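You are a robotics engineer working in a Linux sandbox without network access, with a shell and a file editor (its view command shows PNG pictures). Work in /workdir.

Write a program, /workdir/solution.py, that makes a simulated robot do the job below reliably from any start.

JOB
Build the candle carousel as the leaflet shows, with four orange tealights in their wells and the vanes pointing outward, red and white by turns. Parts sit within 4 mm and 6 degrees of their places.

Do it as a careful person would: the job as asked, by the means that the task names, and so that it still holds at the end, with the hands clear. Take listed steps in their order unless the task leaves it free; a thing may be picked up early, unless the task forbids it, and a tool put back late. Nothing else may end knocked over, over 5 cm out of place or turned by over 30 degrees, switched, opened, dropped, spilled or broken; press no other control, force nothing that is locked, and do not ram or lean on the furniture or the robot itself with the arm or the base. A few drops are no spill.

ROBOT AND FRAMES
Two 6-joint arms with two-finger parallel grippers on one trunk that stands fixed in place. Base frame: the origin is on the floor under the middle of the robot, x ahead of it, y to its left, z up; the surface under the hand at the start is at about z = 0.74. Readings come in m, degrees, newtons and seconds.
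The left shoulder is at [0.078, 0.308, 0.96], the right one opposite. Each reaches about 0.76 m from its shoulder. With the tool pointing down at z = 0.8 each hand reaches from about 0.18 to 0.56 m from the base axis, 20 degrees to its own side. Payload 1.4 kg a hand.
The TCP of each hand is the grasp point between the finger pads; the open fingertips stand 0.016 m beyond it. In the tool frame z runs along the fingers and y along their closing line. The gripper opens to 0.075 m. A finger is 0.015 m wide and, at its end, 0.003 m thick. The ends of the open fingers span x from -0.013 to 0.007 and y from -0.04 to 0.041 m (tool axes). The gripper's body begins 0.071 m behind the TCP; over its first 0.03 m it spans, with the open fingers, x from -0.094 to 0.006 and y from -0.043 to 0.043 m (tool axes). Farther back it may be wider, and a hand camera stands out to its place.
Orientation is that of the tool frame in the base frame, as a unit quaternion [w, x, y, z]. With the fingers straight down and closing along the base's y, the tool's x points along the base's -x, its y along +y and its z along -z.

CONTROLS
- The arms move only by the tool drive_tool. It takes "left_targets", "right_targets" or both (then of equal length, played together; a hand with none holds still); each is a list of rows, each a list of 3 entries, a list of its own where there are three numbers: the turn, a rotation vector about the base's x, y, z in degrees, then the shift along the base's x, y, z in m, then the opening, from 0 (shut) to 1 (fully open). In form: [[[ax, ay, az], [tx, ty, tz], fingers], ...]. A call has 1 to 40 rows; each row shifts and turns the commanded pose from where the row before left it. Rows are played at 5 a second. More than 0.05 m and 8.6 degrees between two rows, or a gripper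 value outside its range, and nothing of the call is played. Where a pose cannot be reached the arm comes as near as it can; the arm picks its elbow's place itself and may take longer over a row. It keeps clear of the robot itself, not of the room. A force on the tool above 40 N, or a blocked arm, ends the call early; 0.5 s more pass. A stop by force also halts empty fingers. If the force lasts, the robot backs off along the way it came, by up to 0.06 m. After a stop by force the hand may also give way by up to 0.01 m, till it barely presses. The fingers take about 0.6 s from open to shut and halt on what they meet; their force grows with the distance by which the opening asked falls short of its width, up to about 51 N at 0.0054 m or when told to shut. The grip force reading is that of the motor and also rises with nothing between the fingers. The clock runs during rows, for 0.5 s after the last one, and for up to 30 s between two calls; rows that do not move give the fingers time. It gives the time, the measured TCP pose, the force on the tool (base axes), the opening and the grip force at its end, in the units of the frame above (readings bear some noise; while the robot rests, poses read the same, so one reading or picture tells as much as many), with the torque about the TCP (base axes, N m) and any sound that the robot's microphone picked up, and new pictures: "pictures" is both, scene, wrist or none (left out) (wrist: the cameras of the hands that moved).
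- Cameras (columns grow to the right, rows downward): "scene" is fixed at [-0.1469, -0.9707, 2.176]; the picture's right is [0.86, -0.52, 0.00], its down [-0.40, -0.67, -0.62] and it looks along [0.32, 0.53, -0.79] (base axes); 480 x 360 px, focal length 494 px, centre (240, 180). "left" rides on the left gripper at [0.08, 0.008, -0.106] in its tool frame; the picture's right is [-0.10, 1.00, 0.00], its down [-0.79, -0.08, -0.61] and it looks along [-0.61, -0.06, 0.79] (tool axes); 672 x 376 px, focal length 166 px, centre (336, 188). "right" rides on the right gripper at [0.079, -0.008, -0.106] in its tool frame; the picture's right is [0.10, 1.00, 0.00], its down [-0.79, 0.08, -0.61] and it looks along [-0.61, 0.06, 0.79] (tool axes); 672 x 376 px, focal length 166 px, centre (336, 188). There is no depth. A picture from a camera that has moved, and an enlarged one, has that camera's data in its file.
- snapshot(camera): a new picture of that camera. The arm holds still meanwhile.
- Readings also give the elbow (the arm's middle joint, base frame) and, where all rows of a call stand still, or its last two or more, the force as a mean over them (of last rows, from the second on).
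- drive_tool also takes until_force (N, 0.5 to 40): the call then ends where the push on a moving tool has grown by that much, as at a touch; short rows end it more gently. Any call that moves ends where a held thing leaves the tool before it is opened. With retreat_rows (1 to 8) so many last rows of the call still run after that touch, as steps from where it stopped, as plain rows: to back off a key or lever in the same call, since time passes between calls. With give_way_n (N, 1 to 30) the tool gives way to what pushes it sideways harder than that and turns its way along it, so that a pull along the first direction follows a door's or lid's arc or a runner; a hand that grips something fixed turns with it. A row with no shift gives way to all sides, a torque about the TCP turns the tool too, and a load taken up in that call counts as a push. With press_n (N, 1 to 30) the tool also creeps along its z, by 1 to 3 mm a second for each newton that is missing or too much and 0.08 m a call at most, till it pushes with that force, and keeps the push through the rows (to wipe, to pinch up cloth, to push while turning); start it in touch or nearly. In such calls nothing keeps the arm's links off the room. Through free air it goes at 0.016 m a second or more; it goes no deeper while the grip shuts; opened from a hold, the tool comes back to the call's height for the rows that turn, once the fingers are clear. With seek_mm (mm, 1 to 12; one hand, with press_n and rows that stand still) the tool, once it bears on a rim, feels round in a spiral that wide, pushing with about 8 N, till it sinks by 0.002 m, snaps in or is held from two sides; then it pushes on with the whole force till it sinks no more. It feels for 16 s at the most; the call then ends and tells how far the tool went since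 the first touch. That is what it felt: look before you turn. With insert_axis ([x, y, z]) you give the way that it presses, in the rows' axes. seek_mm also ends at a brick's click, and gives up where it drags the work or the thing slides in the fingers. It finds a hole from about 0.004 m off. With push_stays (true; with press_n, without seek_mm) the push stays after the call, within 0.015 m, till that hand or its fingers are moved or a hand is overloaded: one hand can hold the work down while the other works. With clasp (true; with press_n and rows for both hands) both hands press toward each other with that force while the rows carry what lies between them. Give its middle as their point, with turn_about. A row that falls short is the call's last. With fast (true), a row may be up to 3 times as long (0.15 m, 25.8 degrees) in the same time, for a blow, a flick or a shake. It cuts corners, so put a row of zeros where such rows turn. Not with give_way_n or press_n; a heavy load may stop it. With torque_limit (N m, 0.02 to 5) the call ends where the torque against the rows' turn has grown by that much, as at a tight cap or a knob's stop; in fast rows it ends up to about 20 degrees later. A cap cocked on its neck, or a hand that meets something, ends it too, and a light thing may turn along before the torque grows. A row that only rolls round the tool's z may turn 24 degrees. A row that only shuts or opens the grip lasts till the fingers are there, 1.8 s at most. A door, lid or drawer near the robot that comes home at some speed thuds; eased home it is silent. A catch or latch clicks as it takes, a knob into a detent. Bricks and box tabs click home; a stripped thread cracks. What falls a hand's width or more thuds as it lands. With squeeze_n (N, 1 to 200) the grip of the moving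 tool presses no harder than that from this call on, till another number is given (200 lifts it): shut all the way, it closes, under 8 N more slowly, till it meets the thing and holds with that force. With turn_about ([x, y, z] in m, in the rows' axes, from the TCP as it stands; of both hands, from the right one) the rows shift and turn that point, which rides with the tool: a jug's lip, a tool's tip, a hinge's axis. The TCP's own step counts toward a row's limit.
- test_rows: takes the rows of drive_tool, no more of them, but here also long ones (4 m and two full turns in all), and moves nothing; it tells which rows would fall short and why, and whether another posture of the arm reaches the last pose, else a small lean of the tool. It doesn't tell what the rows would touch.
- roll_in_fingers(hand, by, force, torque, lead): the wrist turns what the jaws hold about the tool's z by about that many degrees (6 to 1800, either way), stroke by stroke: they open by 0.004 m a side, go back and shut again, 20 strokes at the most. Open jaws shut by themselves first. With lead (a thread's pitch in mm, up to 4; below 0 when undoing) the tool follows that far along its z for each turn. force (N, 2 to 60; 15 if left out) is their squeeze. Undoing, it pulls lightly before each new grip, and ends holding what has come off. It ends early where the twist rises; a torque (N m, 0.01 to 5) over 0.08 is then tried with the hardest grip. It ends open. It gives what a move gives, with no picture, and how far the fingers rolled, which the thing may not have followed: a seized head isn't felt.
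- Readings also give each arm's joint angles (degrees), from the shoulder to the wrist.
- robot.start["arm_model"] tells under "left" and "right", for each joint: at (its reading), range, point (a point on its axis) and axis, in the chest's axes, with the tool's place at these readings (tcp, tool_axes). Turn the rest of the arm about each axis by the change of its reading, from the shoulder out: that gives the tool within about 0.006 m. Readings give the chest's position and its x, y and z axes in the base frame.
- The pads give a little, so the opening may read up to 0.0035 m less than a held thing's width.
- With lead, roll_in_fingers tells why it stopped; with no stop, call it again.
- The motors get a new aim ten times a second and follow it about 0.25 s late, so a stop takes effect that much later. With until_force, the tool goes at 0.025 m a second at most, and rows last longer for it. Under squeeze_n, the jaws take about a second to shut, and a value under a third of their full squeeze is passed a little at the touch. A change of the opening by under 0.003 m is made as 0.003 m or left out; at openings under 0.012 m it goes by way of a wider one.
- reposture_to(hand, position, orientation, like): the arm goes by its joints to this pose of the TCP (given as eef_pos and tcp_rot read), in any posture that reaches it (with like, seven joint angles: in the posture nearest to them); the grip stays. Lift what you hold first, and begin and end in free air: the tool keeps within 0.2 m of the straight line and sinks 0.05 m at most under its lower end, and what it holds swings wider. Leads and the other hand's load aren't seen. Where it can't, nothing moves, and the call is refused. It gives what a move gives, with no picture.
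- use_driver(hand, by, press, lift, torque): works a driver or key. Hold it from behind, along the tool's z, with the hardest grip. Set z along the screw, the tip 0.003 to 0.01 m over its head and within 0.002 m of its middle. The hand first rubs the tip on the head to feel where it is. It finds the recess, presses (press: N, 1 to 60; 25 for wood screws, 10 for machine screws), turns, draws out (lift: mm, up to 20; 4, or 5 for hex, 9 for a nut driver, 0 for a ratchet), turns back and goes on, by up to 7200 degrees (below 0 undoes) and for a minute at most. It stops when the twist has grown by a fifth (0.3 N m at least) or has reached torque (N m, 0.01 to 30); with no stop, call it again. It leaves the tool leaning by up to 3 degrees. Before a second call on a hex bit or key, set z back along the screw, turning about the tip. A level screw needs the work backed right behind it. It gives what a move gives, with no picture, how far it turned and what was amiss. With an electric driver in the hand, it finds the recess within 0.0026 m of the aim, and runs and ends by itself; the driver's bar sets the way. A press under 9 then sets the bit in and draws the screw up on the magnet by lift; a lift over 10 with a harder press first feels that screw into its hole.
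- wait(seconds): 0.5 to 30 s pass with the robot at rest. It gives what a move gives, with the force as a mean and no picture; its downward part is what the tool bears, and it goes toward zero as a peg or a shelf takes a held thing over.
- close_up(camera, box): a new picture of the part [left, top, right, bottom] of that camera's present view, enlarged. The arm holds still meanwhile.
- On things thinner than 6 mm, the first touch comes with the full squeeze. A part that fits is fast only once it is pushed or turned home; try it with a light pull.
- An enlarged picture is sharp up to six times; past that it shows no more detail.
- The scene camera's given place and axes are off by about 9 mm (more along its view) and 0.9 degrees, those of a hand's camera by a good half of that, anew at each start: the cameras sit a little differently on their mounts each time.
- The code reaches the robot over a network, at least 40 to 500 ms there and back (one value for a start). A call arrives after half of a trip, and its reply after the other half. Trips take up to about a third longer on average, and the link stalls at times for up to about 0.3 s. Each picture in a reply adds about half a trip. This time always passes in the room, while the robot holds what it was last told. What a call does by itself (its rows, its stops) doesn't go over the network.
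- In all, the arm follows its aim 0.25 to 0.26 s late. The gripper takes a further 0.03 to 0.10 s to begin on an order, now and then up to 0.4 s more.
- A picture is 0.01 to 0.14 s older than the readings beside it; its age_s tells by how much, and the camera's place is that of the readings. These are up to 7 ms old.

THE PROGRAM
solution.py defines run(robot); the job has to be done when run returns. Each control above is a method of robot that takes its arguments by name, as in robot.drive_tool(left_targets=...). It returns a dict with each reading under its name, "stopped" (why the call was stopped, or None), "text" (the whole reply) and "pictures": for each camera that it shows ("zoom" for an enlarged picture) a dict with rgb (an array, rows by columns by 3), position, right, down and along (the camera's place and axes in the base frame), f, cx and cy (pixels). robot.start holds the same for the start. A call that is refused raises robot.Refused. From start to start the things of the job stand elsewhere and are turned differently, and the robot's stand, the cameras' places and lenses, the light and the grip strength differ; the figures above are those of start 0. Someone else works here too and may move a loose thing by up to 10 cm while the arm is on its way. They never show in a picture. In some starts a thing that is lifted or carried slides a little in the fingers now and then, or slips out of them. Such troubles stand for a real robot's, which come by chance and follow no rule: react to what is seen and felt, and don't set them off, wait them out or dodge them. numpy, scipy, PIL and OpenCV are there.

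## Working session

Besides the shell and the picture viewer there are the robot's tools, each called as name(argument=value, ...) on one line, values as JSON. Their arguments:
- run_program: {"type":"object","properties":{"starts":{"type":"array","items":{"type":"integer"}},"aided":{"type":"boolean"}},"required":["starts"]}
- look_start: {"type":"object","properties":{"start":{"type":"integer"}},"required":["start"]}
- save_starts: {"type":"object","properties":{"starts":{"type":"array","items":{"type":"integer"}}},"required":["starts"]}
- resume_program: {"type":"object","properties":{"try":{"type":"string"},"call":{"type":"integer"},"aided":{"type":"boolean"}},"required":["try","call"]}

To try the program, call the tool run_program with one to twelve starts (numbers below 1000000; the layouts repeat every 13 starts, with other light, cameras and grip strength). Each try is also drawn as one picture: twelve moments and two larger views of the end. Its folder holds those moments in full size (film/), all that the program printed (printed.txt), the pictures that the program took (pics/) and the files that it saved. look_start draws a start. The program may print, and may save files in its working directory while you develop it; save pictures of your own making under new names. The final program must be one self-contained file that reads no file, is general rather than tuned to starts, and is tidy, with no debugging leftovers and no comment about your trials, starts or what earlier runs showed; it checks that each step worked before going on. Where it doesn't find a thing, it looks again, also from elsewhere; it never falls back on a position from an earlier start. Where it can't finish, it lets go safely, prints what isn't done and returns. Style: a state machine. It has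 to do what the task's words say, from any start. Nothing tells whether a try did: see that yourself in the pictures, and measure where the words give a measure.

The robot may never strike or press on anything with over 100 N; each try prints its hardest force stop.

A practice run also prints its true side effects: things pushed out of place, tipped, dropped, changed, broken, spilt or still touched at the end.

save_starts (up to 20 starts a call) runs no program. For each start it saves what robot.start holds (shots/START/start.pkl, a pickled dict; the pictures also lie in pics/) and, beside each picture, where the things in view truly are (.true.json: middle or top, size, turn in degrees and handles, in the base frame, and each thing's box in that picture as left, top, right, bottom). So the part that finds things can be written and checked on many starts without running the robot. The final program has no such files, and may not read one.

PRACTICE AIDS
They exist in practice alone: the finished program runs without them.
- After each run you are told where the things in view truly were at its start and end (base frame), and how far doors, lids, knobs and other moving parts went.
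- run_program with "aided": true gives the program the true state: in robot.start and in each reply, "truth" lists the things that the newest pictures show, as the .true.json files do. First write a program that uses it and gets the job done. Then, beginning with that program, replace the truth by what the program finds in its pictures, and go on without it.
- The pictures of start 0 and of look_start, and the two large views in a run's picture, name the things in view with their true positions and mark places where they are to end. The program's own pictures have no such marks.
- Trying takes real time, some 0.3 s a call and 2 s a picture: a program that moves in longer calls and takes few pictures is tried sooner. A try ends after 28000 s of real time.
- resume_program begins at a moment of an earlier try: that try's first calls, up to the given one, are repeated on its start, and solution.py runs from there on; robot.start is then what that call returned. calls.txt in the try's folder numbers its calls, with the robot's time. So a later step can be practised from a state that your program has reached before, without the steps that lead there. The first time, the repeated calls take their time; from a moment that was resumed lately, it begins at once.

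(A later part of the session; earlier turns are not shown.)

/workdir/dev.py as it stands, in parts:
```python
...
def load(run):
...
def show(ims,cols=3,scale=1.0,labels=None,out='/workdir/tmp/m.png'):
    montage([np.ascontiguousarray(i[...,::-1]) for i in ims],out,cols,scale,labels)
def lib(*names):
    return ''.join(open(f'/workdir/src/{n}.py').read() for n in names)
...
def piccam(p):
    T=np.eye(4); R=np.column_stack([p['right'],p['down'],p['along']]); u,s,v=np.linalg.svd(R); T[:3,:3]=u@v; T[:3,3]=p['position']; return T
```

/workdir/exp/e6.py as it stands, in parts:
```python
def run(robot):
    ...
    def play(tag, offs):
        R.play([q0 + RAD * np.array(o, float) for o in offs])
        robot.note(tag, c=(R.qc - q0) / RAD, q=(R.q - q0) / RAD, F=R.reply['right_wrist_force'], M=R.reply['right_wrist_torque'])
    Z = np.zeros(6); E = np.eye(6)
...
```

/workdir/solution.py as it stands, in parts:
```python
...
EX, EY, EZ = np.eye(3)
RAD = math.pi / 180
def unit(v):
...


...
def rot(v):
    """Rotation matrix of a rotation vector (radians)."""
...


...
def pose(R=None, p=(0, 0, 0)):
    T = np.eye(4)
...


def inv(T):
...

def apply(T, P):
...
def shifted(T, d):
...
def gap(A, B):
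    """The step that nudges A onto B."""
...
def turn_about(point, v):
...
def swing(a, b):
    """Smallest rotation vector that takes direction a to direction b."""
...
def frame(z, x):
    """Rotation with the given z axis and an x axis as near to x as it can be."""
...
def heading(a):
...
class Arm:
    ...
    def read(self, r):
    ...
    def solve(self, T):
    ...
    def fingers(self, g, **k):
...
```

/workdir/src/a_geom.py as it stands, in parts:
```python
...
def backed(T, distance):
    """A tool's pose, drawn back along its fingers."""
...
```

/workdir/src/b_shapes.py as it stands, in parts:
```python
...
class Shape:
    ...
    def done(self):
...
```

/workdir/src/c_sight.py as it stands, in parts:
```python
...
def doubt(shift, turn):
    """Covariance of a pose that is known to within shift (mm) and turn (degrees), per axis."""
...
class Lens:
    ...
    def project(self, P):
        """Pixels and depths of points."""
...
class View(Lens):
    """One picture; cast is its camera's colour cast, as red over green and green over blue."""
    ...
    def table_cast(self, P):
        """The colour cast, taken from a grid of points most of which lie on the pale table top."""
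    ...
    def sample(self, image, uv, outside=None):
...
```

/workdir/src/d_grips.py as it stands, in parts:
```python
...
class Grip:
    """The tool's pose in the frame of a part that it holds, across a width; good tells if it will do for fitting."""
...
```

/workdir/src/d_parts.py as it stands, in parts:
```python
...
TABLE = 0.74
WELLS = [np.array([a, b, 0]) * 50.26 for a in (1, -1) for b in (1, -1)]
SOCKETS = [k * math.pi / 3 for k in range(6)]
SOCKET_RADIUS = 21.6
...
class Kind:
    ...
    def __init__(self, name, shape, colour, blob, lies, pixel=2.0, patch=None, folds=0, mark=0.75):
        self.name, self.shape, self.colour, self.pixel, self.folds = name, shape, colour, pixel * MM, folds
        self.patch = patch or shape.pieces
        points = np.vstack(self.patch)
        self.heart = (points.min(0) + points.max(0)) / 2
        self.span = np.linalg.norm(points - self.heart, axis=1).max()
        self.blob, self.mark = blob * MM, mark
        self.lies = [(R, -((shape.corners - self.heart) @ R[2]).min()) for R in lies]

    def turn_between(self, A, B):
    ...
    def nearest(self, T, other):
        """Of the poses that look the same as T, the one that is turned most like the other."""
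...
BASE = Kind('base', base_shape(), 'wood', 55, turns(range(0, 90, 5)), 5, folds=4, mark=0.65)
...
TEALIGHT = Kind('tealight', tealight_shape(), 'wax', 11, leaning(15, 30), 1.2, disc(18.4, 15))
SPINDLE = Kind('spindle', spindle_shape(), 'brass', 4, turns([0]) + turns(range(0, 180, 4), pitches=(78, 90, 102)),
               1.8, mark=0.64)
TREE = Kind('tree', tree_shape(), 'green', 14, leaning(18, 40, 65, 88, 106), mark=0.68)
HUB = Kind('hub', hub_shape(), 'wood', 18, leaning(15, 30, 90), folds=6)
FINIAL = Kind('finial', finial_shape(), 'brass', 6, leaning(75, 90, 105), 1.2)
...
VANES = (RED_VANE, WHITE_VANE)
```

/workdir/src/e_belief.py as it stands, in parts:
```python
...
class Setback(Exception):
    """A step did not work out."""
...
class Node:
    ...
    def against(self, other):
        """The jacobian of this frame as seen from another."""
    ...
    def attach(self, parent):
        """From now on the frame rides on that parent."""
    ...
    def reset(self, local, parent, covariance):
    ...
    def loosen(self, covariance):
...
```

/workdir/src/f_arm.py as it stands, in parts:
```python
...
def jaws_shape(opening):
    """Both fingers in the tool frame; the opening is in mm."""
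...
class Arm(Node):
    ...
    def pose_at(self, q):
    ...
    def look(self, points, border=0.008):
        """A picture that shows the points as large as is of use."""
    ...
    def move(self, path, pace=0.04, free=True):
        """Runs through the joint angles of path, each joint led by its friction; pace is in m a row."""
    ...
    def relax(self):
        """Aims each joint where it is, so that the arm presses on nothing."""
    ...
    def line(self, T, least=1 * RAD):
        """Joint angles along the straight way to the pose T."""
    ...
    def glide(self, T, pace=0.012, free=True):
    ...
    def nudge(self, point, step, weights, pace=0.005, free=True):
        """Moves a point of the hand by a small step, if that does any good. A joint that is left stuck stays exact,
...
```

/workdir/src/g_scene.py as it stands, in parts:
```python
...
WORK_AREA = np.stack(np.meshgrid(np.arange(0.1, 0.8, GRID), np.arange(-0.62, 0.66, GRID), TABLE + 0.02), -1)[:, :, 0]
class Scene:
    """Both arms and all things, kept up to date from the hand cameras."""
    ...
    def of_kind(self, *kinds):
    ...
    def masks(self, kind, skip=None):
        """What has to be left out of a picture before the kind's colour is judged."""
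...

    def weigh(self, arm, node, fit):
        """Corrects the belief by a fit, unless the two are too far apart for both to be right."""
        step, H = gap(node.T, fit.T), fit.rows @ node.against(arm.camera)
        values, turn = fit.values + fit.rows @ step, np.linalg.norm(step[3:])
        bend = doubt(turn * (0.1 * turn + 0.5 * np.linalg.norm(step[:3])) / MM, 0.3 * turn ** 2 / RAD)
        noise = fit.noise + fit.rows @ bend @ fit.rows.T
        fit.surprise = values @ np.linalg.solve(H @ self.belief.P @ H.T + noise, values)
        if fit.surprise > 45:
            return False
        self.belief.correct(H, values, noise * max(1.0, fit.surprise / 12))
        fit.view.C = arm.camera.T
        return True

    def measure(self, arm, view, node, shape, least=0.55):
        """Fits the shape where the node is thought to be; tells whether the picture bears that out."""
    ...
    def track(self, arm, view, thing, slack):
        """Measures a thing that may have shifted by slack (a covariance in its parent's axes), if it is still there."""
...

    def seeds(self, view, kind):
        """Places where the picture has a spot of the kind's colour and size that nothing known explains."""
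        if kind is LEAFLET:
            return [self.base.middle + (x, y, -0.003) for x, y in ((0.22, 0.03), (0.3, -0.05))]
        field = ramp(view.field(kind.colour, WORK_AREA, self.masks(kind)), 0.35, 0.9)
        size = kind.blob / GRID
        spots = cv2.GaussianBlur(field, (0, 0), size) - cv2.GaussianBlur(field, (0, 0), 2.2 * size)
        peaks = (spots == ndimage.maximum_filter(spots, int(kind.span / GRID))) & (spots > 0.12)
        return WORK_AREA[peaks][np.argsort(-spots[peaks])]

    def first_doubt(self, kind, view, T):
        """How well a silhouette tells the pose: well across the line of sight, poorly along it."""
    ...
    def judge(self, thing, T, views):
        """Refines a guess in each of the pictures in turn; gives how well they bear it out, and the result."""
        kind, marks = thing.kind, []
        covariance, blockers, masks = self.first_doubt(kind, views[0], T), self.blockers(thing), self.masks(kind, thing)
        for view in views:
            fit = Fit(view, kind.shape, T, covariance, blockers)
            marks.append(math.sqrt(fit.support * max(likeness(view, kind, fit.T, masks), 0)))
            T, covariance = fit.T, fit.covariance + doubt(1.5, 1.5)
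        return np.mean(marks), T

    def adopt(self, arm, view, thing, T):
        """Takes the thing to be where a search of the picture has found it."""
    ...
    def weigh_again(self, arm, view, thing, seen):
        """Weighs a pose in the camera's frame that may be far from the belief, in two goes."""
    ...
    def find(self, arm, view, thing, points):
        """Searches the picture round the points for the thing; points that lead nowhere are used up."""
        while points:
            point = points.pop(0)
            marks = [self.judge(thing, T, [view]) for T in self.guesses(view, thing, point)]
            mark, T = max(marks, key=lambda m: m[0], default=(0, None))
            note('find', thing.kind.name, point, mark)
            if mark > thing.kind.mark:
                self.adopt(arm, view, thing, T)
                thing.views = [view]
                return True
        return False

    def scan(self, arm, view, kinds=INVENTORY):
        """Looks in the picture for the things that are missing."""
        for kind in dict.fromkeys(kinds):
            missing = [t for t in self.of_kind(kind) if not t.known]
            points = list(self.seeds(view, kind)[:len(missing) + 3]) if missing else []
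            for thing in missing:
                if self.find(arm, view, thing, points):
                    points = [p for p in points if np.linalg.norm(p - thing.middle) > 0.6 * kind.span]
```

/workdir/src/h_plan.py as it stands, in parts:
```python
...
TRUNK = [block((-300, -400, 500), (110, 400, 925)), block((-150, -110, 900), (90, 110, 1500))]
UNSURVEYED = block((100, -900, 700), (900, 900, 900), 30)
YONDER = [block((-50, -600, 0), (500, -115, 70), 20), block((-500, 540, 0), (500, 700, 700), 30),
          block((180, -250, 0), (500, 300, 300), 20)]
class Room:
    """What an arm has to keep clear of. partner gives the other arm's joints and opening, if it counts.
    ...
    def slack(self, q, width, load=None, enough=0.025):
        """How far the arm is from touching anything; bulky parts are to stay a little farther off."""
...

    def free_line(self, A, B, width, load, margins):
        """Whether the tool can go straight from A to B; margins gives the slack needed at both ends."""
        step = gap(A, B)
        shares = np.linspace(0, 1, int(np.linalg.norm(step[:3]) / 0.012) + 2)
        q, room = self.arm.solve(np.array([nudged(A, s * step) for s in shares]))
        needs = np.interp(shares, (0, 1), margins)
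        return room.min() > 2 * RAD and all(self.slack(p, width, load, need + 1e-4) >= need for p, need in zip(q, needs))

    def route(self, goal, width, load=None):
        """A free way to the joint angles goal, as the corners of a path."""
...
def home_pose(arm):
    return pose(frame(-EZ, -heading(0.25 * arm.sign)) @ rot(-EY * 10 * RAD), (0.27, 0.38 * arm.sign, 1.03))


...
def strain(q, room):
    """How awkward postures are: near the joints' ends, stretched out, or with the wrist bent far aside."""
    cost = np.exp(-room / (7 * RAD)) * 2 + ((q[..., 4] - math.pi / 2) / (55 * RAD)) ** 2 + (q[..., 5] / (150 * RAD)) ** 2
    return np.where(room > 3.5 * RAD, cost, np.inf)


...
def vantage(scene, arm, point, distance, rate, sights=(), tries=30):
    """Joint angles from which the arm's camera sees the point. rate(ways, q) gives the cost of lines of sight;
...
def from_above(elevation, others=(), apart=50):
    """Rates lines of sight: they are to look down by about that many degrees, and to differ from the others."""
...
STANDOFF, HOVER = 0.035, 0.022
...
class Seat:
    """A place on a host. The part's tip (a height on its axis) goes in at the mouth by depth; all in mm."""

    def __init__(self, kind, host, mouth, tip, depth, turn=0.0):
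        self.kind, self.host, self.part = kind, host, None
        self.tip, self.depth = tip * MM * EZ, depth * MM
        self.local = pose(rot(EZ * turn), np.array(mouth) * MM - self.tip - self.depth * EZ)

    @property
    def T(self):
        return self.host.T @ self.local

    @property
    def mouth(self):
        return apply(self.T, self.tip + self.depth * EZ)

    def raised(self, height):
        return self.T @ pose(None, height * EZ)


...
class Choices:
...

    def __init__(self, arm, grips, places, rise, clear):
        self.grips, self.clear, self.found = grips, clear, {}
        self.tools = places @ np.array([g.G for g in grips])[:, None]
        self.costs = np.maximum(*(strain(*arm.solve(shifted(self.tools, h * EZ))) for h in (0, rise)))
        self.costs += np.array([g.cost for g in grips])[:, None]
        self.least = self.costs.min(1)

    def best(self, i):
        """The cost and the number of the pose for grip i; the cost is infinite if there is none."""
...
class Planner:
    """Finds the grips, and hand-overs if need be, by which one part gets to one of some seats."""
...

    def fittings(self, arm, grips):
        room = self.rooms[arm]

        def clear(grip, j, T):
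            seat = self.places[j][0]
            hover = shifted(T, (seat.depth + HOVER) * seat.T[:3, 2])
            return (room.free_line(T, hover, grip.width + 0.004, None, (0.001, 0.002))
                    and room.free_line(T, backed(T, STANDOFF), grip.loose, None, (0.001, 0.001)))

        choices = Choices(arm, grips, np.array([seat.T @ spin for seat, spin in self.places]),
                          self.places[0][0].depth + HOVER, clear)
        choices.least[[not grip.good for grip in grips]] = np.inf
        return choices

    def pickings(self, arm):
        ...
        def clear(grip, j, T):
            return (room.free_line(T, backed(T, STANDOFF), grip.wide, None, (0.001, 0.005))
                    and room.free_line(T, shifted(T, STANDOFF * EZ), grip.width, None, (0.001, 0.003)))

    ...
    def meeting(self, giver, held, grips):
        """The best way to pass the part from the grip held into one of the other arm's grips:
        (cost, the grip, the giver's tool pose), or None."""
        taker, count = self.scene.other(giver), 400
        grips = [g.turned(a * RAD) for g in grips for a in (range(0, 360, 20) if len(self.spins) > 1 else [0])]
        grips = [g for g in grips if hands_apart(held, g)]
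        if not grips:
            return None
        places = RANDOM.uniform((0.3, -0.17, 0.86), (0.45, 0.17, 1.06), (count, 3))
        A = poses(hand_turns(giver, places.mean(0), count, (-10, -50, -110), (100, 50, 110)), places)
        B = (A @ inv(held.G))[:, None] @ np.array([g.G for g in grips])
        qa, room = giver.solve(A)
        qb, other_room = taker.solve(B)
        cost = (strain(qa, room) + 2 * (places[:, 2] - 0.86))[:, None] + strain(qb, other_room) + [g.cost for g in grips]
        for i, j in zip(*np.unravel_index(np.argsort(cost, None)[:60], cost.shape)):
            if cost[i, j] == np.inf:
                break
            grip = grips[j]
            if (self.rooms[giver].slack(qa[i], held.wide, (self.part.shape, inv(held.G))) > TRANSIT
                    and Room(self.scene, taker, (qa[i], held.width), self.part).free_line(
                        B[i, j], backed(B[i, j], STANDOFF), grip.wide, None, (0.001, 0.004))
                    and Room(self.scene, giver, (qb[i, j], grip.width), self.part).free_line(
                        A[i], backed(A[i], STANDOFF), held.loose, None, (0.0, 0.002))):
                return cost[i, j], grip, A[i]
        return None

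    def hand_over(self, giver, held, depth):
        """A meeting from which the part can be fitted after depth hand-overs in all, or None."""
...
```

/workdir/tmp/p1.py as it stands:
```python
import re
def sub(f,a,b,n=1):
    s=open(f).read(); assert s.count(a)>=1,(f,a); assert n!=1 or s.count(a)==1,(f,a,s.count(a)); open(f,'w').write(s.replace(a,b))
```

```bash
cd /workdir && cat > tmp/p2.py <<'E'
exec(open('tmp/p1.py').read())
f='src/h_plan.py'
sub(f,'(900, 900, 900), 30)','(900, 900, 915), 30)')
sub(f,'''    def free_line(self, A, B, width, load, margins):
        """Whether the tool can go straight from A to B; margins gives the slack needed at both ends."""''','''    def free_line(self, A, B, width, margins, load=None):
        """Whether the tool can go straight from A to B; margins gives the slack needed at both ends (mm)."""''')
sub(f,'needs = np.interp(shares, (0, 1), margins)','needs = np.interp(shares, (0, 1), margins) * MM')
sub(f,'room.min() > 2 * RAD and all','room.min() > 1.5 * RAD and all')
sub(f,'''    def fittings(self, arm, grips):
        room = self.rooms[arm]
''','''    def fittings(self, arm, grips, ease=0):
        """The ways to fit the part; ease cuts the margins, for a grip that has turned out a little unlike its plan."""
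        room, margins = self.rooms[arm], (1 - ease, 1.5 - ease)
''')
sub(f,'''grip.width + 0.004, None, (0.001, 0.002))''','''grip.width + 0.004, margins)''')
sub(f,'''grip.loose, None, (0.001, 0.001)))''','''grip.loose, margins))''')
sub(f,'''self.places[0][0].depth + HOVER, clear)''','''self.places[0][0].depth + HOVER, clear, ease * RAD)''')
sub(f,'grip.wide, None, (0.001, 0.005))','grip.wide, (1, 5))')
sub(f,'grip.width, None, (0.001, 0.003))','grip.width, (1, 3))')
sub(f,'grip.wide, None, (0.001, 0.004))','grip.wide, (1, 4))')
sub(f,'held.loose, None, (0.0, 0.002))','held.loose, (0, 2))')
sub(f,'def __init__(self, arm, grips, places, rise, clear):','def __init__(self, arm, grips, places, rise, clear, ease=0.0):')
sub(f,'''        self.costs = np.maximum(*(strain(*arm.solve(shifted(self.tools, h * EZ))) for h in (0, rise)))
''','''        self.costs = np.maximum(*(strain(q, room + ease) for q, room in map(arm.solve, (self.tools, shifted(self.tools, rise * EZ)))))
''')
sub(f,'room > 3.5 * RAD','room > 4.5 * RAD')
sub('src/e_belief.py','''    @property
    def middle(self):
        return apply(self.T, self.shape.middle)
''','''    @property
    def middle(self):
        return apply(self.T, self.shape.middle)

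    @property
    def corners(self):
        return apply(self.T, self.shape.corners)
''')
sub('src/g_scene.py','''    def weigh(self, arm''','''    def look(self, arm, node, points, border=0.006):
        """A picture of some points of the node, wide enough for what is in doubt."""
        H = node.against(arm.camera)
        return arm.look(points, border + 2 * math.sqrt(np.trace(H[:3] @ self.belief.P @ H[:3].T)))

    def weigh(self, arm''')
sub('src/g_scene.py','''    def scan(self''','''    def sight_base(self, arm, view):
        """Measures the base, which ties the arms together, also where it shows far from where it is expected."""
        base = self.base
        if self.measure(arm, view, base, base.shape, 0.7):
            return True
        marks = [self.judge(base, T, [view]) for p in self.seeds(view, BASE, base)[:2] for T in self.guesses(view, base, p)]
        mark, T = max(marks, key=lambda m: m[0], default=(0, None))
        note('base again', round(mark, 2))
        if mark < BASE.mark:
            return False
        if not self.weigh_again(arm, view, base, inv(view.C) @ BASE.nearest(T, base.T)):
            self.adopt(arm, view, base, T)
        return True

    def scan(self''')
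sub('src/g_scene.py','def seeds(self, view, kind):','def seeds(self, view, kind, skip=None):')
sub('src/g_scene.py','WORK_AREA, self.masks(kind)), 0.35','WORK_AREA, self.masks(kind, skip)), 0.35')
sub('src/g_scene.py',"note('find', thing.kind.name, point, mark)","note('find', thing.kind.name, point, round(mark, 2))")
E
./py tmp/p2.py
cat > src/i_skills.py <<'E'


# ---------------------------------------------------------------- what the hands can do

def tolerances(shift, turn, R=np.eye(3)):
    """Weights for an error in pose, from how much of it (mm, degrees) can be borne along the axes of R."""
    return np.linalg.inv(np.sqrt(doubt(shift, turn))) @ np.kron(np.eye(2), R.T)


def about(point, origin, covariance):
    """A covariance that is given at a point, restated at a frame's origin."""
    return carry(origin - point) @ covariance @ carry(origin - point).T


class Hands:
    """The skills of both arms."""

    def __init__(self, robot):
        self.robot, self.scene = robot, Scene(robot)

    def room(self, arm):
        other = self.scene.other(arm)
        return Room(self.scene, arm, (other.q, other.width))

    def travel(self, arm, q):
        if np.isnan(q).any():
            raise Setback(f'the {arm.side} arm cannot reach')
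        if np.abs(q - arm.q).max() > 1 * RAD:
            arm.move(self.room(arm).route(q, arm.width, arm.load), 0.03 if arm.held else 0.04)

    def park(self, arm):
        q = arm.solve(home_pose(arm))[0]
        if np.abs(q - arm.q).max() > 8 * RAD:
            self.travel(arm, q)

    def face(self, arm, point, distance, rate, sights=()):
        self.travel(arm, vantage(self.scene, arm, point, distance, rate, sights))

    def nearer_arm(self, point):
        return min(self.scene.arms, key=lambda arm: np.linalg.norm(point - arm.shoulder))

    def sight_fingers(self, arm, width):
        """Measures where the fingers are in their camera's view."""
        arm.fingers(width)
        shape = jaws_shape(arm.width / MM)
        tips = apply(arm.T, [(x, y * arm.width / 2, z) for y in (1, -1) for x, z in ((6e-3, FINGERTIP), (6e-3, -0.03))])
        return self.scene.measure(arm, arm.look(tips, 0.02), arm, shape, 0.6)

    def calibrate(self, arm):
        """Looks at the base in very different postures, and at the fingers, to learn the arm's flaws."""
        scene, postures, sighted, widths = self.scene, [arm.q], 0, [0.03, 0.05, 0.075]

        def novelty(ways, q):
            unlike = np.linalg.norm((q[:, None] - np.array(postures)) * (1, 1, 1, 1, 1.2, 0.6), axis=2).min(1)
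            return from_above(55)(ways, q) - 3 * np.minimum(unlike, 0.6 + 0.15 * sighted)

        for _ in range(12):
            self.face(arm, scene.base.middle, 0.26, novelty, [(scene.base, 1)])
            postures.append(arm.q)
            sighted += scene.sight_base(arm, scene.look(arm, scene.base, scene.base.corners))
            if widths and self.sight_fingers(arm, widths[-1]):
                widths.pop()
            if sighted >= 6 and not widths:
                break
        if sighted < 4 or len(widths) > 2:
            raise Setback(f'the {arm.side} camera does not make out the base or the fingers')

    def inspect(self, arm, thing):
        """Looks at a loose thing from near by and from two sides; tells whether it is there."""
        scene, views = self.scene, []
        for _ in range(4):
            ways = [unit(thing.middle - view.eye) for view in views]
            self.face(arm, thing.middle, 0.14 + 0.7 * thing.shape.radius, from_above(52, ways), [(thing, 1)])
            view = scene.look(arm, thing, thing.corners, 0.02)
            guesses = [thing.T] + scene.guesses(view, thing, apply(thing.T, thing.kind.heart))
            mark, T = max((scene.judge(thing, T, [view] + (views[-2:] + [view]) * bool(views)) for T in guesses), key=lambda m: m[0])
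            note('inspect', thing.kind.name, round(mark, 2))
            if mark < 0.7 * thing.kind.mark:
                return False
            T = thing.kind.nearest(T, thing.T)
            thing.reset(T, None, doubt(2, 3) if views else scene.first_doubt(thing.kind, view, T))
            views.append(view)
            if scene.measure(arm, view, thing, thing.shape) and len(views) > 1 and mark > thing.kind.mark - 0.02 * len(views):
                return True
        return False

    def take(self, arm, part, grip):
        """Goes in for the grip under the camera's eye, and shuts the fingers on the part."""
        arm.fingers(grip.wide)
        self.travel(arm, arm.solve(backed(part.T @ grip.G, STANDOFF))[0])
        for distance in (0.014, 0):
            if not self.scene.track(arm, self.scene.look(arm, part, part.corners), part, doubt(2, 3)):
                raise Setback(f'the {part.kind.name} is not where it was')
            arm.glide(backed(part.T @ grip.G, distance), 0.008)
        for _ in range(4):
            if not arm.nudge(arm.T[:3, 3], gap(arm.T, part.T @ grip.G), tolerances((1.2, 1.5, 1), 4, arm.T[:3, :3])):
                break
        note('grasp', arm, part, grip)
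        arm.fingers(0, part.kind.squeeze)
        if not grip.width - 0.004 < arm.width < grip.width + 0.004:
            note('width', arm.width, grip.width)
            arm.fingers(grip.wide)
            part.loosen(doubt(4, 8))
            raise Setback(f'the fingers missed the {part.kind.name}')

    def own(self, arm, part, grip):
        """From now on the part rides in the hand, centred and squared by the pads."""
        part.attach(arm)
        pinch = apply(part.local @ grip.G, (0, 0, FINGERTIP - 0.004))
        local = turn_about(pinch, swing(part.local[:3, :3] @ grip.G[:3, 1], EY)) @ part.local
        local = shifted(local, -pinch[1] * EY)
        part.reset(local, arm, about(pinch, local[:3, 3], doubt((1.2, 0.4, 1.2), (1.2, 3, 1.2))))
        arm.held, arm.grip = part, grip

    def feel_held(self, arm):
        if not arm.grip.width - 0.004 < arm.width < arm.grip.width + 0.005:
            raise Setback(f'the {arm.held.kind.name} is no longer in the grip')

    def sight_held(self, arm, view, holder):
        """Measures the part in the holder's hand, which may have slid in the fingers."""
        part = holder.held
        slide = about(FINGERTIP * EZ, part.local[:3, 3], doubt((4, 0.6, 4), (3, 10, 3)))
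        return self.scene.track(arm, view, part, slide)

    def check_held(self, arm):
        """After a carry: the part is still in the hand, and where."""
        part = arm.held
        self.feel_held(arm)
        part.loosen(about(FINGERTIP * EZ, part.local[:3, 3], doubt((0.4, 0.1, 0.4), (0.3, 0.8, 0.3))))
        if not self.sight_held(arm, self.scene.look(arm, part, part.corners, 0.012), arm):
            raise Setback(f'the {part.kind.name} does not show in the hand')

    def pick_up(self, arm, part, grip):
        self.take(arm, part, grip)
        self.own(arm, part, grip)
        arm.glide(shifted(arm.T, STANDOFF * EZ), 0.006)
        self.check_held(arm)

    def pass_on(self, giver, grip, meeting):
        """Hands the held part to the other arm."""
        taker, part = self.scene.other(giver), giver.held
        self.park(taker)
        self.travel(giver, giver.solve(meeting)[0])
        self.check_held(giver)
        self.take(taker, part, grip)
        giver.fingers(giver.grip.loose)
        self.own(taker, part, grip)
        giver.held = None
        giver.glide(backed(giver.T, STANDOFF), 0.008)
        self.park(giver)
        self.check_held(taker)

    def watch(self, arm, holder, seat):
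        """One picture of the held part over its seat; tells whether both were made out."""
        scene, part, host = self.scene, holder.held, seat.host
        near = [p for p in part.corners if np.linalg.norm(p - seat.mouth) < 0.13]
        view = scene.look(arm, host, [*near, *(seat.mouth + 0.03 * np.vstack([np.eye(3), -np.eye(3)]))])
        found = self.sight_held(arm, view, holder)
        if host.kind is not BASE:
            return scene.track(arm, view, host, host.kind.play) and found
        return (scene.measure(arm, view, host, host.shape) or scene.sight_base(arm, scene.look(arm, host, host.corners, 0.08))) and found

    def steer(self, arm, seat, spin, height, weights, free=True):
        """One step that takes the held part toward that height over its seated pose; tells whether one was needed."""
        part = arm.held
        tip = apply(part.T, seat.tip)
        step = carry(tip - part.T[:3, 3]) @ gap(part.T, seat.raised(height) @ spin)
        note('steer', round(height / MM), step / np.repeat([MM, RAD], 3))
        return arm.nudge(tip, step, weights, 0.005, free)

    def line_up(self, arm, seat, spin):
        """Brings the part's tip to just over the mouth of its seat, watched by both cameras."""
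        scene, part, helper = self.scene, arm.held, self.scene.other(arm)
        self.park(helper)
        self.travel(arm, arm.solve(seat.raised(seat.depth + HOVER) @ spin @ inv(part.local))[0])
        self.check_held(arm)
        self.watch(arm, arm, seat)
        own_way = unit(seat.mouth - arm.camera.T[:3, 3])
        self.face(helper, seat.mouth + 0.008 * EZ, 0.15, from_above(28, [own_way], 75), [(part, 0.05), (seat.host, 0.05)])
        weights = tolerances((0.6, 0.6, 2.5), (1.5, 1.5, 2 if part.kind in VANES else 30))
        for height in (0.008, 0.004, 0.004, 0.004, 0.004):
            seen = [self.watch(eye, arm, seat) for eye in (helper, arm)]
            if not any(seen):
                raise Setback(f'the {part.kind.name} and its seat do not show together')
            steps = 0
            while steps < 5 and self.steer(arm, seat, spin, seat.depth + height, weights):
                steps += 1
            if not steps and height < 0.008:
                return

    def height_over(self, seat, part):
        return (apply(inv(seat.T) @ part.T, seat.tip) - seat.tip)[2]

    def insert(self, arm, seat, spin):
        """Lowers the lined-up part into its seat and pushes it home."""
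        part = arm.held
        note('enter', arm, part, seat)
        self.steer(arm, seat, spin, max(seat.depth - 0.007, -0.002), tolerances((0.5, 0.5, 1.2), (2.5, 2.5, 10)), False)
        for _ in range(12):
            height = self.height_over(seat, part)
            note('height', round(height / MM, 1))
            self.steer(arm, seat, spin, max(height - 0.03, -0.005), tolerances((0.7, 0.7, 1), (1.5, 1.5, 10)), False)
            self.feel_held(arm)
            if self.height_over(seat, part) > height - 0.001:
                break
        note('pushed', arm, part, seat)
        arm.relax()

    def let_go(self, arm, host):
        part, arm.held = arm.held, None
        part.attach(host)
        arm.fingers(arm.grip.loose)
        arm.glide(backed(arm.T, STANDOFF), 0.008)
        part.loosen(doubt(1.5, 3))

    def seat_error(self, seat, part):
        """How far the part is from its seated pose: mm at its middle, and degrees."""
        T = part.kind.nearest(part.T, seat.T)
        step = carry(part.middle - T[:3, 3]) @ gap(seat.T, T)
        return np.linalg.norm(step[:3]) / MM, np.linalg.norm(step[3:]) / RAD
E
cat > src/j_job.py <<'E'


# ---------------------------------------------------------------- the job, as a state machine

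def seats_of(scene):
    """All places, in the leaflet's order of steps."""
    base, spindle, hub = (scene.of_kind(kind)[0] for kind in (BASE, SPINDLE, HUB))
    return [[Seat(TEALIGHT, base, well, 0, 4) for well in WELLS],
            [Seat(SPINDLE, base, (0, 0, 0), 0, 20)],
            [Seat(TREE, spindle, (0, 0, 150), 0, 130)],
            [Seat(HUB, spindle, (0, 0, 150), -30, 15)],
            [Seat(VANES[k % 2], hub, SOCKET_RADIUS * heading(a), -13.5, 13.5, a) for k, a in enumerate(SOCKETS)],
            [Seat(FINIAL, hub, (0, 0, 0), -10, 10)]]


class Job(Hands):
    """Each state is a method that gives the next state, or None at the end."""

    def __init__(self, robot):
        super().__init__(robot)
        self.steps = seats_of(self.scene)
        self.arm = self.part = self.seat = None
        self.shunned, self.setbacks = [], 0

    def run(self, state):
        while state:
            note('state', self, state)
            try:
                state = state()
            except (Setback, self.robot.Refused) as trouble:
                note('setback', trouble)
                state = self.recover

    def open_seats(self, kind=None):
        """The empty places of the first step that isn't done."""
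        for step in self.steps:
            if not all(seat.part for seat in step):
                return [seat for seat in step if not seat.part and kind in (None, seat.kind)]
        return []

    def get_bearings(self):
        scene = self.scene
        for arm in sorted(scene.arms, key=lambda arm: -arm.sign * arm.T[1, 3]):
            self.park(arm)
        for arm in scene.arms:
            self.travel(arm, arm.solve(pose(frame(-EZ, -EX) @ rot(-EY * 15 * RAD), (0.33, 0.25 * arm.sign, 1.06)))[0])
            arm.cast = arm.view(self.robot.snapshot(camera=arm.side)['pictures'][arm.side]).table_cast(WORK_AREA[130:300, 80:170])
            view = arm.look([(x, y * arm.sign, TABLE) for x in (0.33, 0.62) for y in (-0.2, 0.3)], 0)
            if scene.base.known:
                scene.sight_base(arm, view)
            else:
                scene.scan(arm, view, [BASE])
            if not scene.base.known:
                raise Setback('the base is not found')
            self.calibrate(arm)
            self.park(arm)
        return self.survey

    def survey(self):
        scene = self.scene
        for arm in scene.arms:
            ways = []
            for x, y in ((-0.05, 0.27), (0.1, 0.27), (0.1, 0.08)):
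                point = scene.base.middle + (x, y * arm.sign, 0)
                self.face(arm, point, 0.3, from_above(60))
                view = arm.look([point + (a, b, 0) for a in (-0.15, 0.15) for b in (-0.17, 0.17)], 0)
                scene.measure(arm, view, scene.base, scene.base.shape, 0.7)
                scene.scan(arm, view)
            self.park(arm)
        note('missing', [t.kind.name for t in scene.things if not t.known])
        note('things', scene)
        scene.surveyed = True
        return self.choose

    def choose(self):
        kinds = {seat.kind for seat in self.open_seats()}
        if not kinds:
            return self.finish
        loose = [t for t in self.scene.of_kind(*kinds) if t.known and not t.seat]
        if not loose:
            return self.finish
        self.part = min(loose, key=lambda t: t.middle[0])
        return self.locate

    def locate(self):
        arm = self.nearer_arm(self.part.middle)
        self.park(self.scene.other(arm))
        if not self.inspect(arm, self.part):
            raise Setback(f'the {self.part.kind.name} is not where it was')
        note('things', self.scene, self.part)
        return self.pick

    def pick(self):
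        plan = Planner(self.scene, self.part, self.open_seats(self.part.kind), self.shunned).pick()
        if not plan:
            raise Setback(f'no grip is found for the {self.part.kind.name}')
        self.arm, grip = plan
        self.park(self.scene.other(self.arm))
        self.pick_up(self.arm, self.part, grip)
        return self.carry

    def carry(self):
        arm, part = self.arm, self.part
        planner = Planner(self.scene, part, self.open_seats(part.kind))
        held = Grip(inv(part.local), arm.grip.width, good=arm.grip.good)
        cost, j = planner.fittings(arm, [held], 2.5).best(0) if held.good else (np.inf, None)
        if cost < np.inf:
            self.seat, self.spin = planner.places[j]
            return self.fit
        meeting = planner.hand_over(arm, held, 1) or planner.hand_over(arm, held, 2)
        if not meeting:
            raise Setback(f'no way is found to turn the {part.kind.name} upright')
        self.pass_on(arm, *meeting[1:])
        self.arm = self.scene.other(arm)
        return self.carry

    def fit(self):
        self.line_up(self.arm, self.seat, self.spin)
        self.insert(self.arm, self.seat, self.spin)
        self.let_go(self.arm, self.seat.host)
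        return self.check

    def check(self):
        scene, part, seat = self.scene, self.part, self.seat
        for arm in scene.arms:
            view = scene.look(arm, part, part.corners, 0.02)
            scene.measure(arm, view, seat.host, seat.host.shape)
            scene.track(arm, view, part, doubt(3, 6))
        note('seated', part, seat, self.seat_error(seat, part))
        seat.part, part.seat = part, seat
        return self.choose

    def recover(self):
        return None

    def finish(self):
        for arm in self.scene.arms:
            self.park(arm)


def run(robot):
    job = Job(robot)
    job.run(job.get_bearings)
E
cat > tmp/p2.py <<'E'
exec(open('tmp/p1.py').read())
f='src/d_parts.py'
sub(f,"        self.blob, self.mark = blob * MM, mark\n","        self.blob, self.mark = blob * MM, mark\n        self.squeeze, self.play = 12 if colour == 'wax' else 25, doubt(1.5, 2)\n")
E
./py tmp/p2.py
cat > exp/devtail.py <<'E'


# ================================================================ development harness
import pickle as _pk, time as _tm, os as _os, traceback as _tb, json as _js
np.set_printoptions(precision=2, suppress=True, linewidth=220)
class Dev:
    robot = None; out = None; before = None; hook = None; t0 = _tm.time(); job = None
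class Logged:
    def __init__(s, r, n=0):
        s.r = r; s.Refused = r.Refused; s.n = n; s.truth = {}
        s.f = open('log.pkl', 'wb'); s.start = s.dump('start', {}, r.start)
    def dump(s, name, k, rep):
        rep = dict(rep); pics = rep.get('pictures', {})
        rep['pictures'] = {c: {**p, 'rgb': cv2.imencode('.jpg', p['rgb'][..., ::-1], [1, 97, cv2.IMWRITE_JPEG_SAMPLING_FACTOR, cv2.IMWRITE_JPEG_SAMPLING_FACTOR_444])[1]} for c, p in pics.items()}
        _pk.dump((s.n, name, k, rep, ''), s.f); s.f.flush()
        rep = dict(rep); rep['pictures'] = {c: {**p, 'rgb': cv2.imdecode(p['rgb'], 1)[..., ::-1].copy()} for c, p in rep['pictures'].items()}
        s.last = rep
        if rep.get('truth'): s.truth = rep['truth']
        return rep
    def __getattr__(s, name):
        def call(**k):
            s.n += 1
            return s.dump(name, k, getattr(s.r, name)(**k))
        return call
_U = np.repeat([MM, RAD], 3)
def _name(n):
    return n.kind.name if isinstance(n, Thing) else n.side if isinstance(n, Arm) else str(n)
def _truth(t):
    tr = Dev.robot.truth
    tr = tr.get('things', []) if isinstance(tr, dict) else tr
    key = t.kind.name.split()[-1] if t.kind in (TEALIGHT, TREE, HUB, BASE) else t.kind.name
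    c = [x for x in tr if x['name'].endswith(key)]
    if not c: return ''
    x = min(c, key=lambda x: np.linalg.norm(np.array(x['centre']) - t.middle))
    return f" true{(np.array(x['centre']) * 1e3)} d{(t.middle - x['centre']) * 1e3} yaw {x.get('yaw')} tilt {x.get('tilt')}"
def _ids():
    g = globals(); ids = {}
    for k, v in g.items():
        if isinstance(v, Kind):
            ids[id(v)] = ('kind', k); ids.setdefault(id(v.shape), ('shape', k))
    return ids
class _Dump(_pk.Pickler):
    def persistent_id(s, o):
        if o is Dev.robot: return ('robot', 0)
        if isinstance(o, View): return ('none', 0)
        if isinstance(o, type) and globals().get(o.__name__) is o and o.__module__ == Job.__module__: return ('kind', o.__name__)
        return s.ids.get(id(o))
class _Load(_pk.Unpickler):
    def persistent_load(s, p):
        return Dev.robot if p[0] == 'robot' else None if p[0] == 'none' else globals()[p[1]] if p[0] == 'kind' else globals()[p[1]].shape
def checkpoint(job, state):
    with open(f'cp_{Dev.robot.n}.pkl', 'wb') as f:
        d = _Dump(f); d.ids = _ids(); d.dump((job, state.__name__, RANDOM.bit_generator.state, Dev.first))
def restore(path):
    job, state, rs, first = _Load(open(path, 'rb')).load()
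    RANDOM.bit_generator.state = rs; Dev.first = first
    return job, state
def note(tag, *a):
    if Dev.hook: Dev.hook(tag, *a)
    if tag == 'before': Dev.before = a[0].T; return
    if tag == 'measure':
        side, node, good, fit = a
        a = (side, _name(node), 'ok' if good else 'NO', f'sup {fit.support:.2f} shown {fit.shown:.2f} sur {getattr(fit, "surprise", -1):.1f} r {fit.range:.2f}', gap(Dev.before, fit.T) / _U)
    elif tag == 'state':
        if not Dev.hook: checkpoint(*a)
        a = (a[1].__name__.upper(), _name(a[0].part), f'clock {Dev.robot.last.get("clock")} real {_tm.time() - Dev.t0:.0f} cpu {_tm.process_time():.0f}')
    elif tag == 'things':
        ts = a[1:] or [t for t in a[0].things if t.known]
        a = ['\n   ' + f'{t.kind.name} {t.middle * 1e3} z{t.T[:3, 2]} yaw {math.atan2(t.T[1, 0], t.T[0, 0]) / RAD:.0f}' + _truth(t) for t in ts]
    elif tag == 'grasp':
        arm, part, grip = a
        a = (arm.side, part.kind.name, 'err(tool)', np.kron(np.eye(2), arm.T[:3, :3].T) @ gap(arm.T, part.T @ grip.G) / _U, 'q', arm.q / RAD, 'G', grip.G[:3, 3] / MM, grip.G[:3, 2])
    elif tag in ('enter', 'pushed'):
        arm, part, seat = a
        H = carry(apply(part.T, seat.tip) - part.T[:3, 3]) @ part.against(seat.host)
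        a = (arm.side, 'tip', (apply(part.T, seat.tip) - seat.mouth) / MM, 'tilt', swing(seat.T[:3, 2], part.T[:3, 2]) / RAD, 'sd', np.sqrt(np.diag(H @ arm.belief.P @ H.T)) / _U, 'q', arm.q / RAD, 'F', Dev.robot.last.get(arm.side + '_wrist_force'), _truth(part))
    elif tag == 'seated':
        part, seat, e = a
        a = (part.kind.name, np.array(e), gap(seat.T, part.kind.nearest(part.T, seat.T)) / _U, _truth(part))
    elif tag == 'setback':
        print('SETBACK', Dev.robot.n, a[0])
    print(Dev.robot.n, tag, *a, file=Dev.out, flush=True)
RESUME = None
def run(robot):
    Dev.out = open('notes.txt', 'w')
    Dev.robot = Logged(robot, RESUME[1] if RESUME else 0)
    try:
        if RESUME:
            job, state = restore(f'/workdir/runs/{RESUME[0]}/cp_{RESUME[1]}.pkl')
            Dev.robot.start = Dev.first
            state = RESUME[2] or state
        else:
            Dev.first = {**Dev.robot.start, 'pictures': {k: {**p, 'rgb': p['rgb'][..., :0]} for k, p in Dev.robot.start['pictures'].items()}}
            job, state = Job(Dev.robot), 'get_bearings'
        job.run(getattr(job, state))
    except Exception:
        print(_tb.format_exc()[-900:])
E
cat > build.py <<'E'
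import sys,glob,re
src=''.join(open(f).read() for f in sorted(glob.glob('/workdir/src/*.py')))
mode=sys.argv[1] if len(sys.argv)>1 else 'dev'
if mode=='final':
    src=''.join(l for l in src.splitlines(True) if not l.lstrip().startswith('note('))
else:
    src+=open('/workdir/exp/devtail.py').read()
    if mode=='resume': src+=f'RESUME=({sys.argv[2]!r},{int(sys.argv[3])},{(sys.argv[4] if len(sys.argv)>4 and sys.argv[4]!="-" else None)!r})\n'
    for extra in sys.argv[2:]:
        if extra.endswith('.py'): src+=open(extra).read()
compile(src,'solution.py','exec'); open('/workdir/solution.py','w').write(src); print(mode,len(src.splitlines()),'lines')
E
./py build.py
cat > tmp/t2.py <<'E'
from dev import *
import time,json
exec(open('solution.py').read())
class R: n=0; start=pickle.load(open('shots/0/start.pkl','rb')); truth={}
Dev.robot=R; Dev.out=sys.stdout
j=Job(R); sc=j.scene
sc.base.reset(pose(None,(0.47,-0.08,0.766)),None,doubt(1,1)); sc.base.known=True
for a in sc.arms:
    t=time.time(); q,room=a.solve(home_pose(a)); print(q/RAD,room/RAD,j.room(a).slack(q,0.075),j.room(a).slack(a.q,0.075)); print(np.array(j.room(a).route(q,0.075))/RAD,time.time()-t)
    t=time.time(); q=vantage(sc,a,sc.base.middle,0.26,from_above(55),[(sc.base,1)]); print(q/RAD,a.pose_at(q)[:3,3],time.time()-t)
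E
./py tmp/t2.py
```

```text
dev 2097 lines
[-20.45  -8.77 100.31  78.51  88.94  -6.03] 9.487866422215482 0.006250676210611246 -0.038491725543589775
[[-20.45  -8.77 100.31  78.51  88.94  -6.03]] 0.03525066375732422
[ 48.57  25.07  80.66  43.25  93.37 -24.07] [ 0.39 -0.04  0.96] 0.04595661163330078
[-20.46  -8.75 100.24  78.57  88.94  -6.05] 9.433509124194764 0.025 0.025
[[-20.46  -8.75 100.24  78.57  88.94  -6.05]] 0.011275291442871094
[ 33.16   1.65 112.78  27.11  96.48 -33.62] [ 0.41 -0.12  0.97] 0.05707383155822754
```

```bash
cd /workdir && cat > tmp/f2.py <<'E'
from dev import *
import json
exec(lib('a_geom','b_shapes','c_sight'))
ims=[];lab=[]
G=np.stack(np.meshgrid(np.arange(0.0,0.9,0.004),np.arange(0.9,-0.9,-0.004),0.74),-1)[:,:,0]
for s in (0,1,2,3,4,5,7,8,9,10,11,12):
    L=load(f'runs/012_start{s}')
    vs=[View(list(rep['pictures'].values())[0],piccam(list(rep['pictures'].values())[0])) for n,name,k,rep,tag in L if tag=='wide0' and rep['pictures']]
    a,b=[v.sample(v.rgb,v.project(G)[0],0) for v in vs]
    im=np.where((G[...,1]>0)[...,None],a,b).clip(0,255).astype(np.uint8).copy()
    for y in (0.5,0.6,-0.5,-0.6): cv2.line(im,(0,int((0.9-y)/0.004)),(30,int((0.9-y)/0.004)),(255,0,0),1)
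    tr=json.load(open(f'shots/{s}/pics/000_scene.true.json'))['things']
    by=[t['centre'][1] for t in tr if t['name']=='carousel base'][0]
    cv2.line(im,(0,int((0.9-by-0.54)/0.004)),(225,int((0.9-by-0.54)/0.004)),(255,255,0),1)
    ims.append(im); lab.append(str(s))
show(ims,6,1.0,lab)
E
./py tmp/f2.py
```

```text
(no output)
```

View /workdir/tmp/m.png

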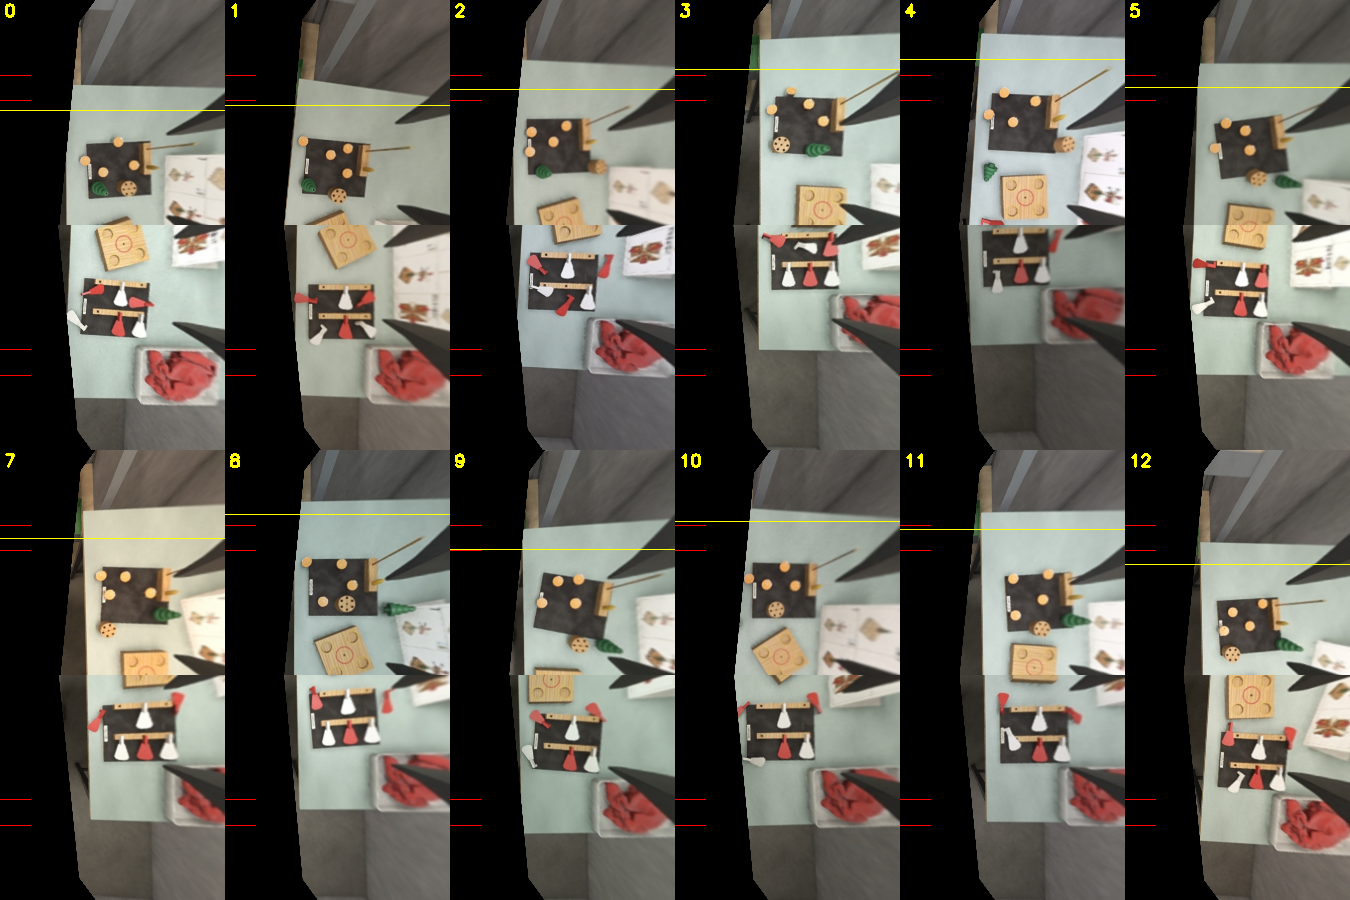

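```bash
cd /workdir && wc -l src/* solution.py
```

```text
   185 src/a_geom.py
   154 src/b_shapes.py
   238 src/c_sight.py
    68 src/d_grips.py
   148 src/d_parts.py
    99 src/e_belief.py
   226 src/f_arm.py
   177 src/g_scene.py
   342 src/h_plan.py
   220 src/i_skills.py
   143 src/j_job.py
  2097 solution.py
  4097 total
```

```bash
cd /workdir && sed -i 's/block((-500, 540, 0), (500, 700, 700), 30)/block((-500, 600, 0), (500, 800, 700), 30)/; s/(0.27, 0.38 \* arm.sign, 1.03)/(0.27, 0.36 * arm.sign, 1.03)/' src/h_plan.py && ./py build.py
```

```text
dev 2097 lines
```

run_program(starts=[0], aided=true)

```text
start 0: the program ran to its end; ended at 464 s after 196 calls; force stops 0; side effects: none; picture: runs/014_start0/film.png
truly, at the start (base frame, m): carousel base middle [0.471, -0.081, 0.753], turned -163.0 degrees; spindle middle [0.581, 0.295, 0.826], turned -88.0 degrees; wooden tree middle [0.393, 0.147, 0.787], turned 177.0 degrees; vane hub middle [0.504, 0.146, 0.764], turned 6.0 degrees; finial middle [0.583, 0.225, 0.786], turned -88.0 degrees; orange tealight middle [0.347, 0.252, 0.753], turned 85.0 degrees; orange tealight middle [0.413, 0.207, 0.756], turned 8.0 degrees; orange tealight middle [0.472, 0.322, 0.756], turned -46.0 degrees; orange tealight middle [0.535, 0.232, 0.756], turned -134.0 degrees; red vane middle [0.364, -0.262, 0.756], turned 18.0 degrees; white vane middle [0.467, -0.268, 0.765], turned -92.0 degrees; red vane middle [0.464, -0.38, 0.765], turned -92.0 degrees; white vane middle [0.309, -0.376, 0.751], turned 139.0 degrees; red vane middle [0.556, -0.3, 0.752], turned 175.0 degrees; white vane middle [0.544, -0.383, 0.765], turned -92.0 degrees; vane board middle [0.461, -0.326, 0.752],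 turned -92.0 degrees
truly, at the end (base frame, m): carousel base middle [0.471, -0.081, 0.753], turned -163.0 degrees; spindle middle [0.582, 0.298, 0.826], turned -87.0 degrees; wooden tree middle [0.394, 0.148, 0.787], turned 177.0 degrees; vane hub middle [0.505, 0.147, 0.764], turned 6.0 degrees; finial middle [0.583, 0.227, 0.786], turned -87.0 degrees; orange tealight middle [0.348, 0.252, 0.753], turned 86.0 degrees; orange tealight middle [0.408, -0.048, 0.767], turned -16.0 degrees; orange tealight middle [0.504, -0.018, 0.767], turned -83.0 degrees; orange tealight middle [0.439, -0.144, 0.767], turned -176.0 degrees; red vane middle [0.364, -0.262, 0.756], turned 18.0 degrees; white vane middle [0.467, -0.268, 0.765], turned -92.0 degrees; red vane middle [0.464, -0.38, 0.765], turned -92.0 degrees; white vane middle [0.309, -0.376, 0.751], turned 139.0 degrees; red vane middle [0.556, -0.3, 0.752], turned 175.0 degrees; white vane middle [0.544, -0.383, 0.765], turned -92.0 degrees; vane board middle [0.461, -0.326, 0.752], turned -92.0 degrees
```

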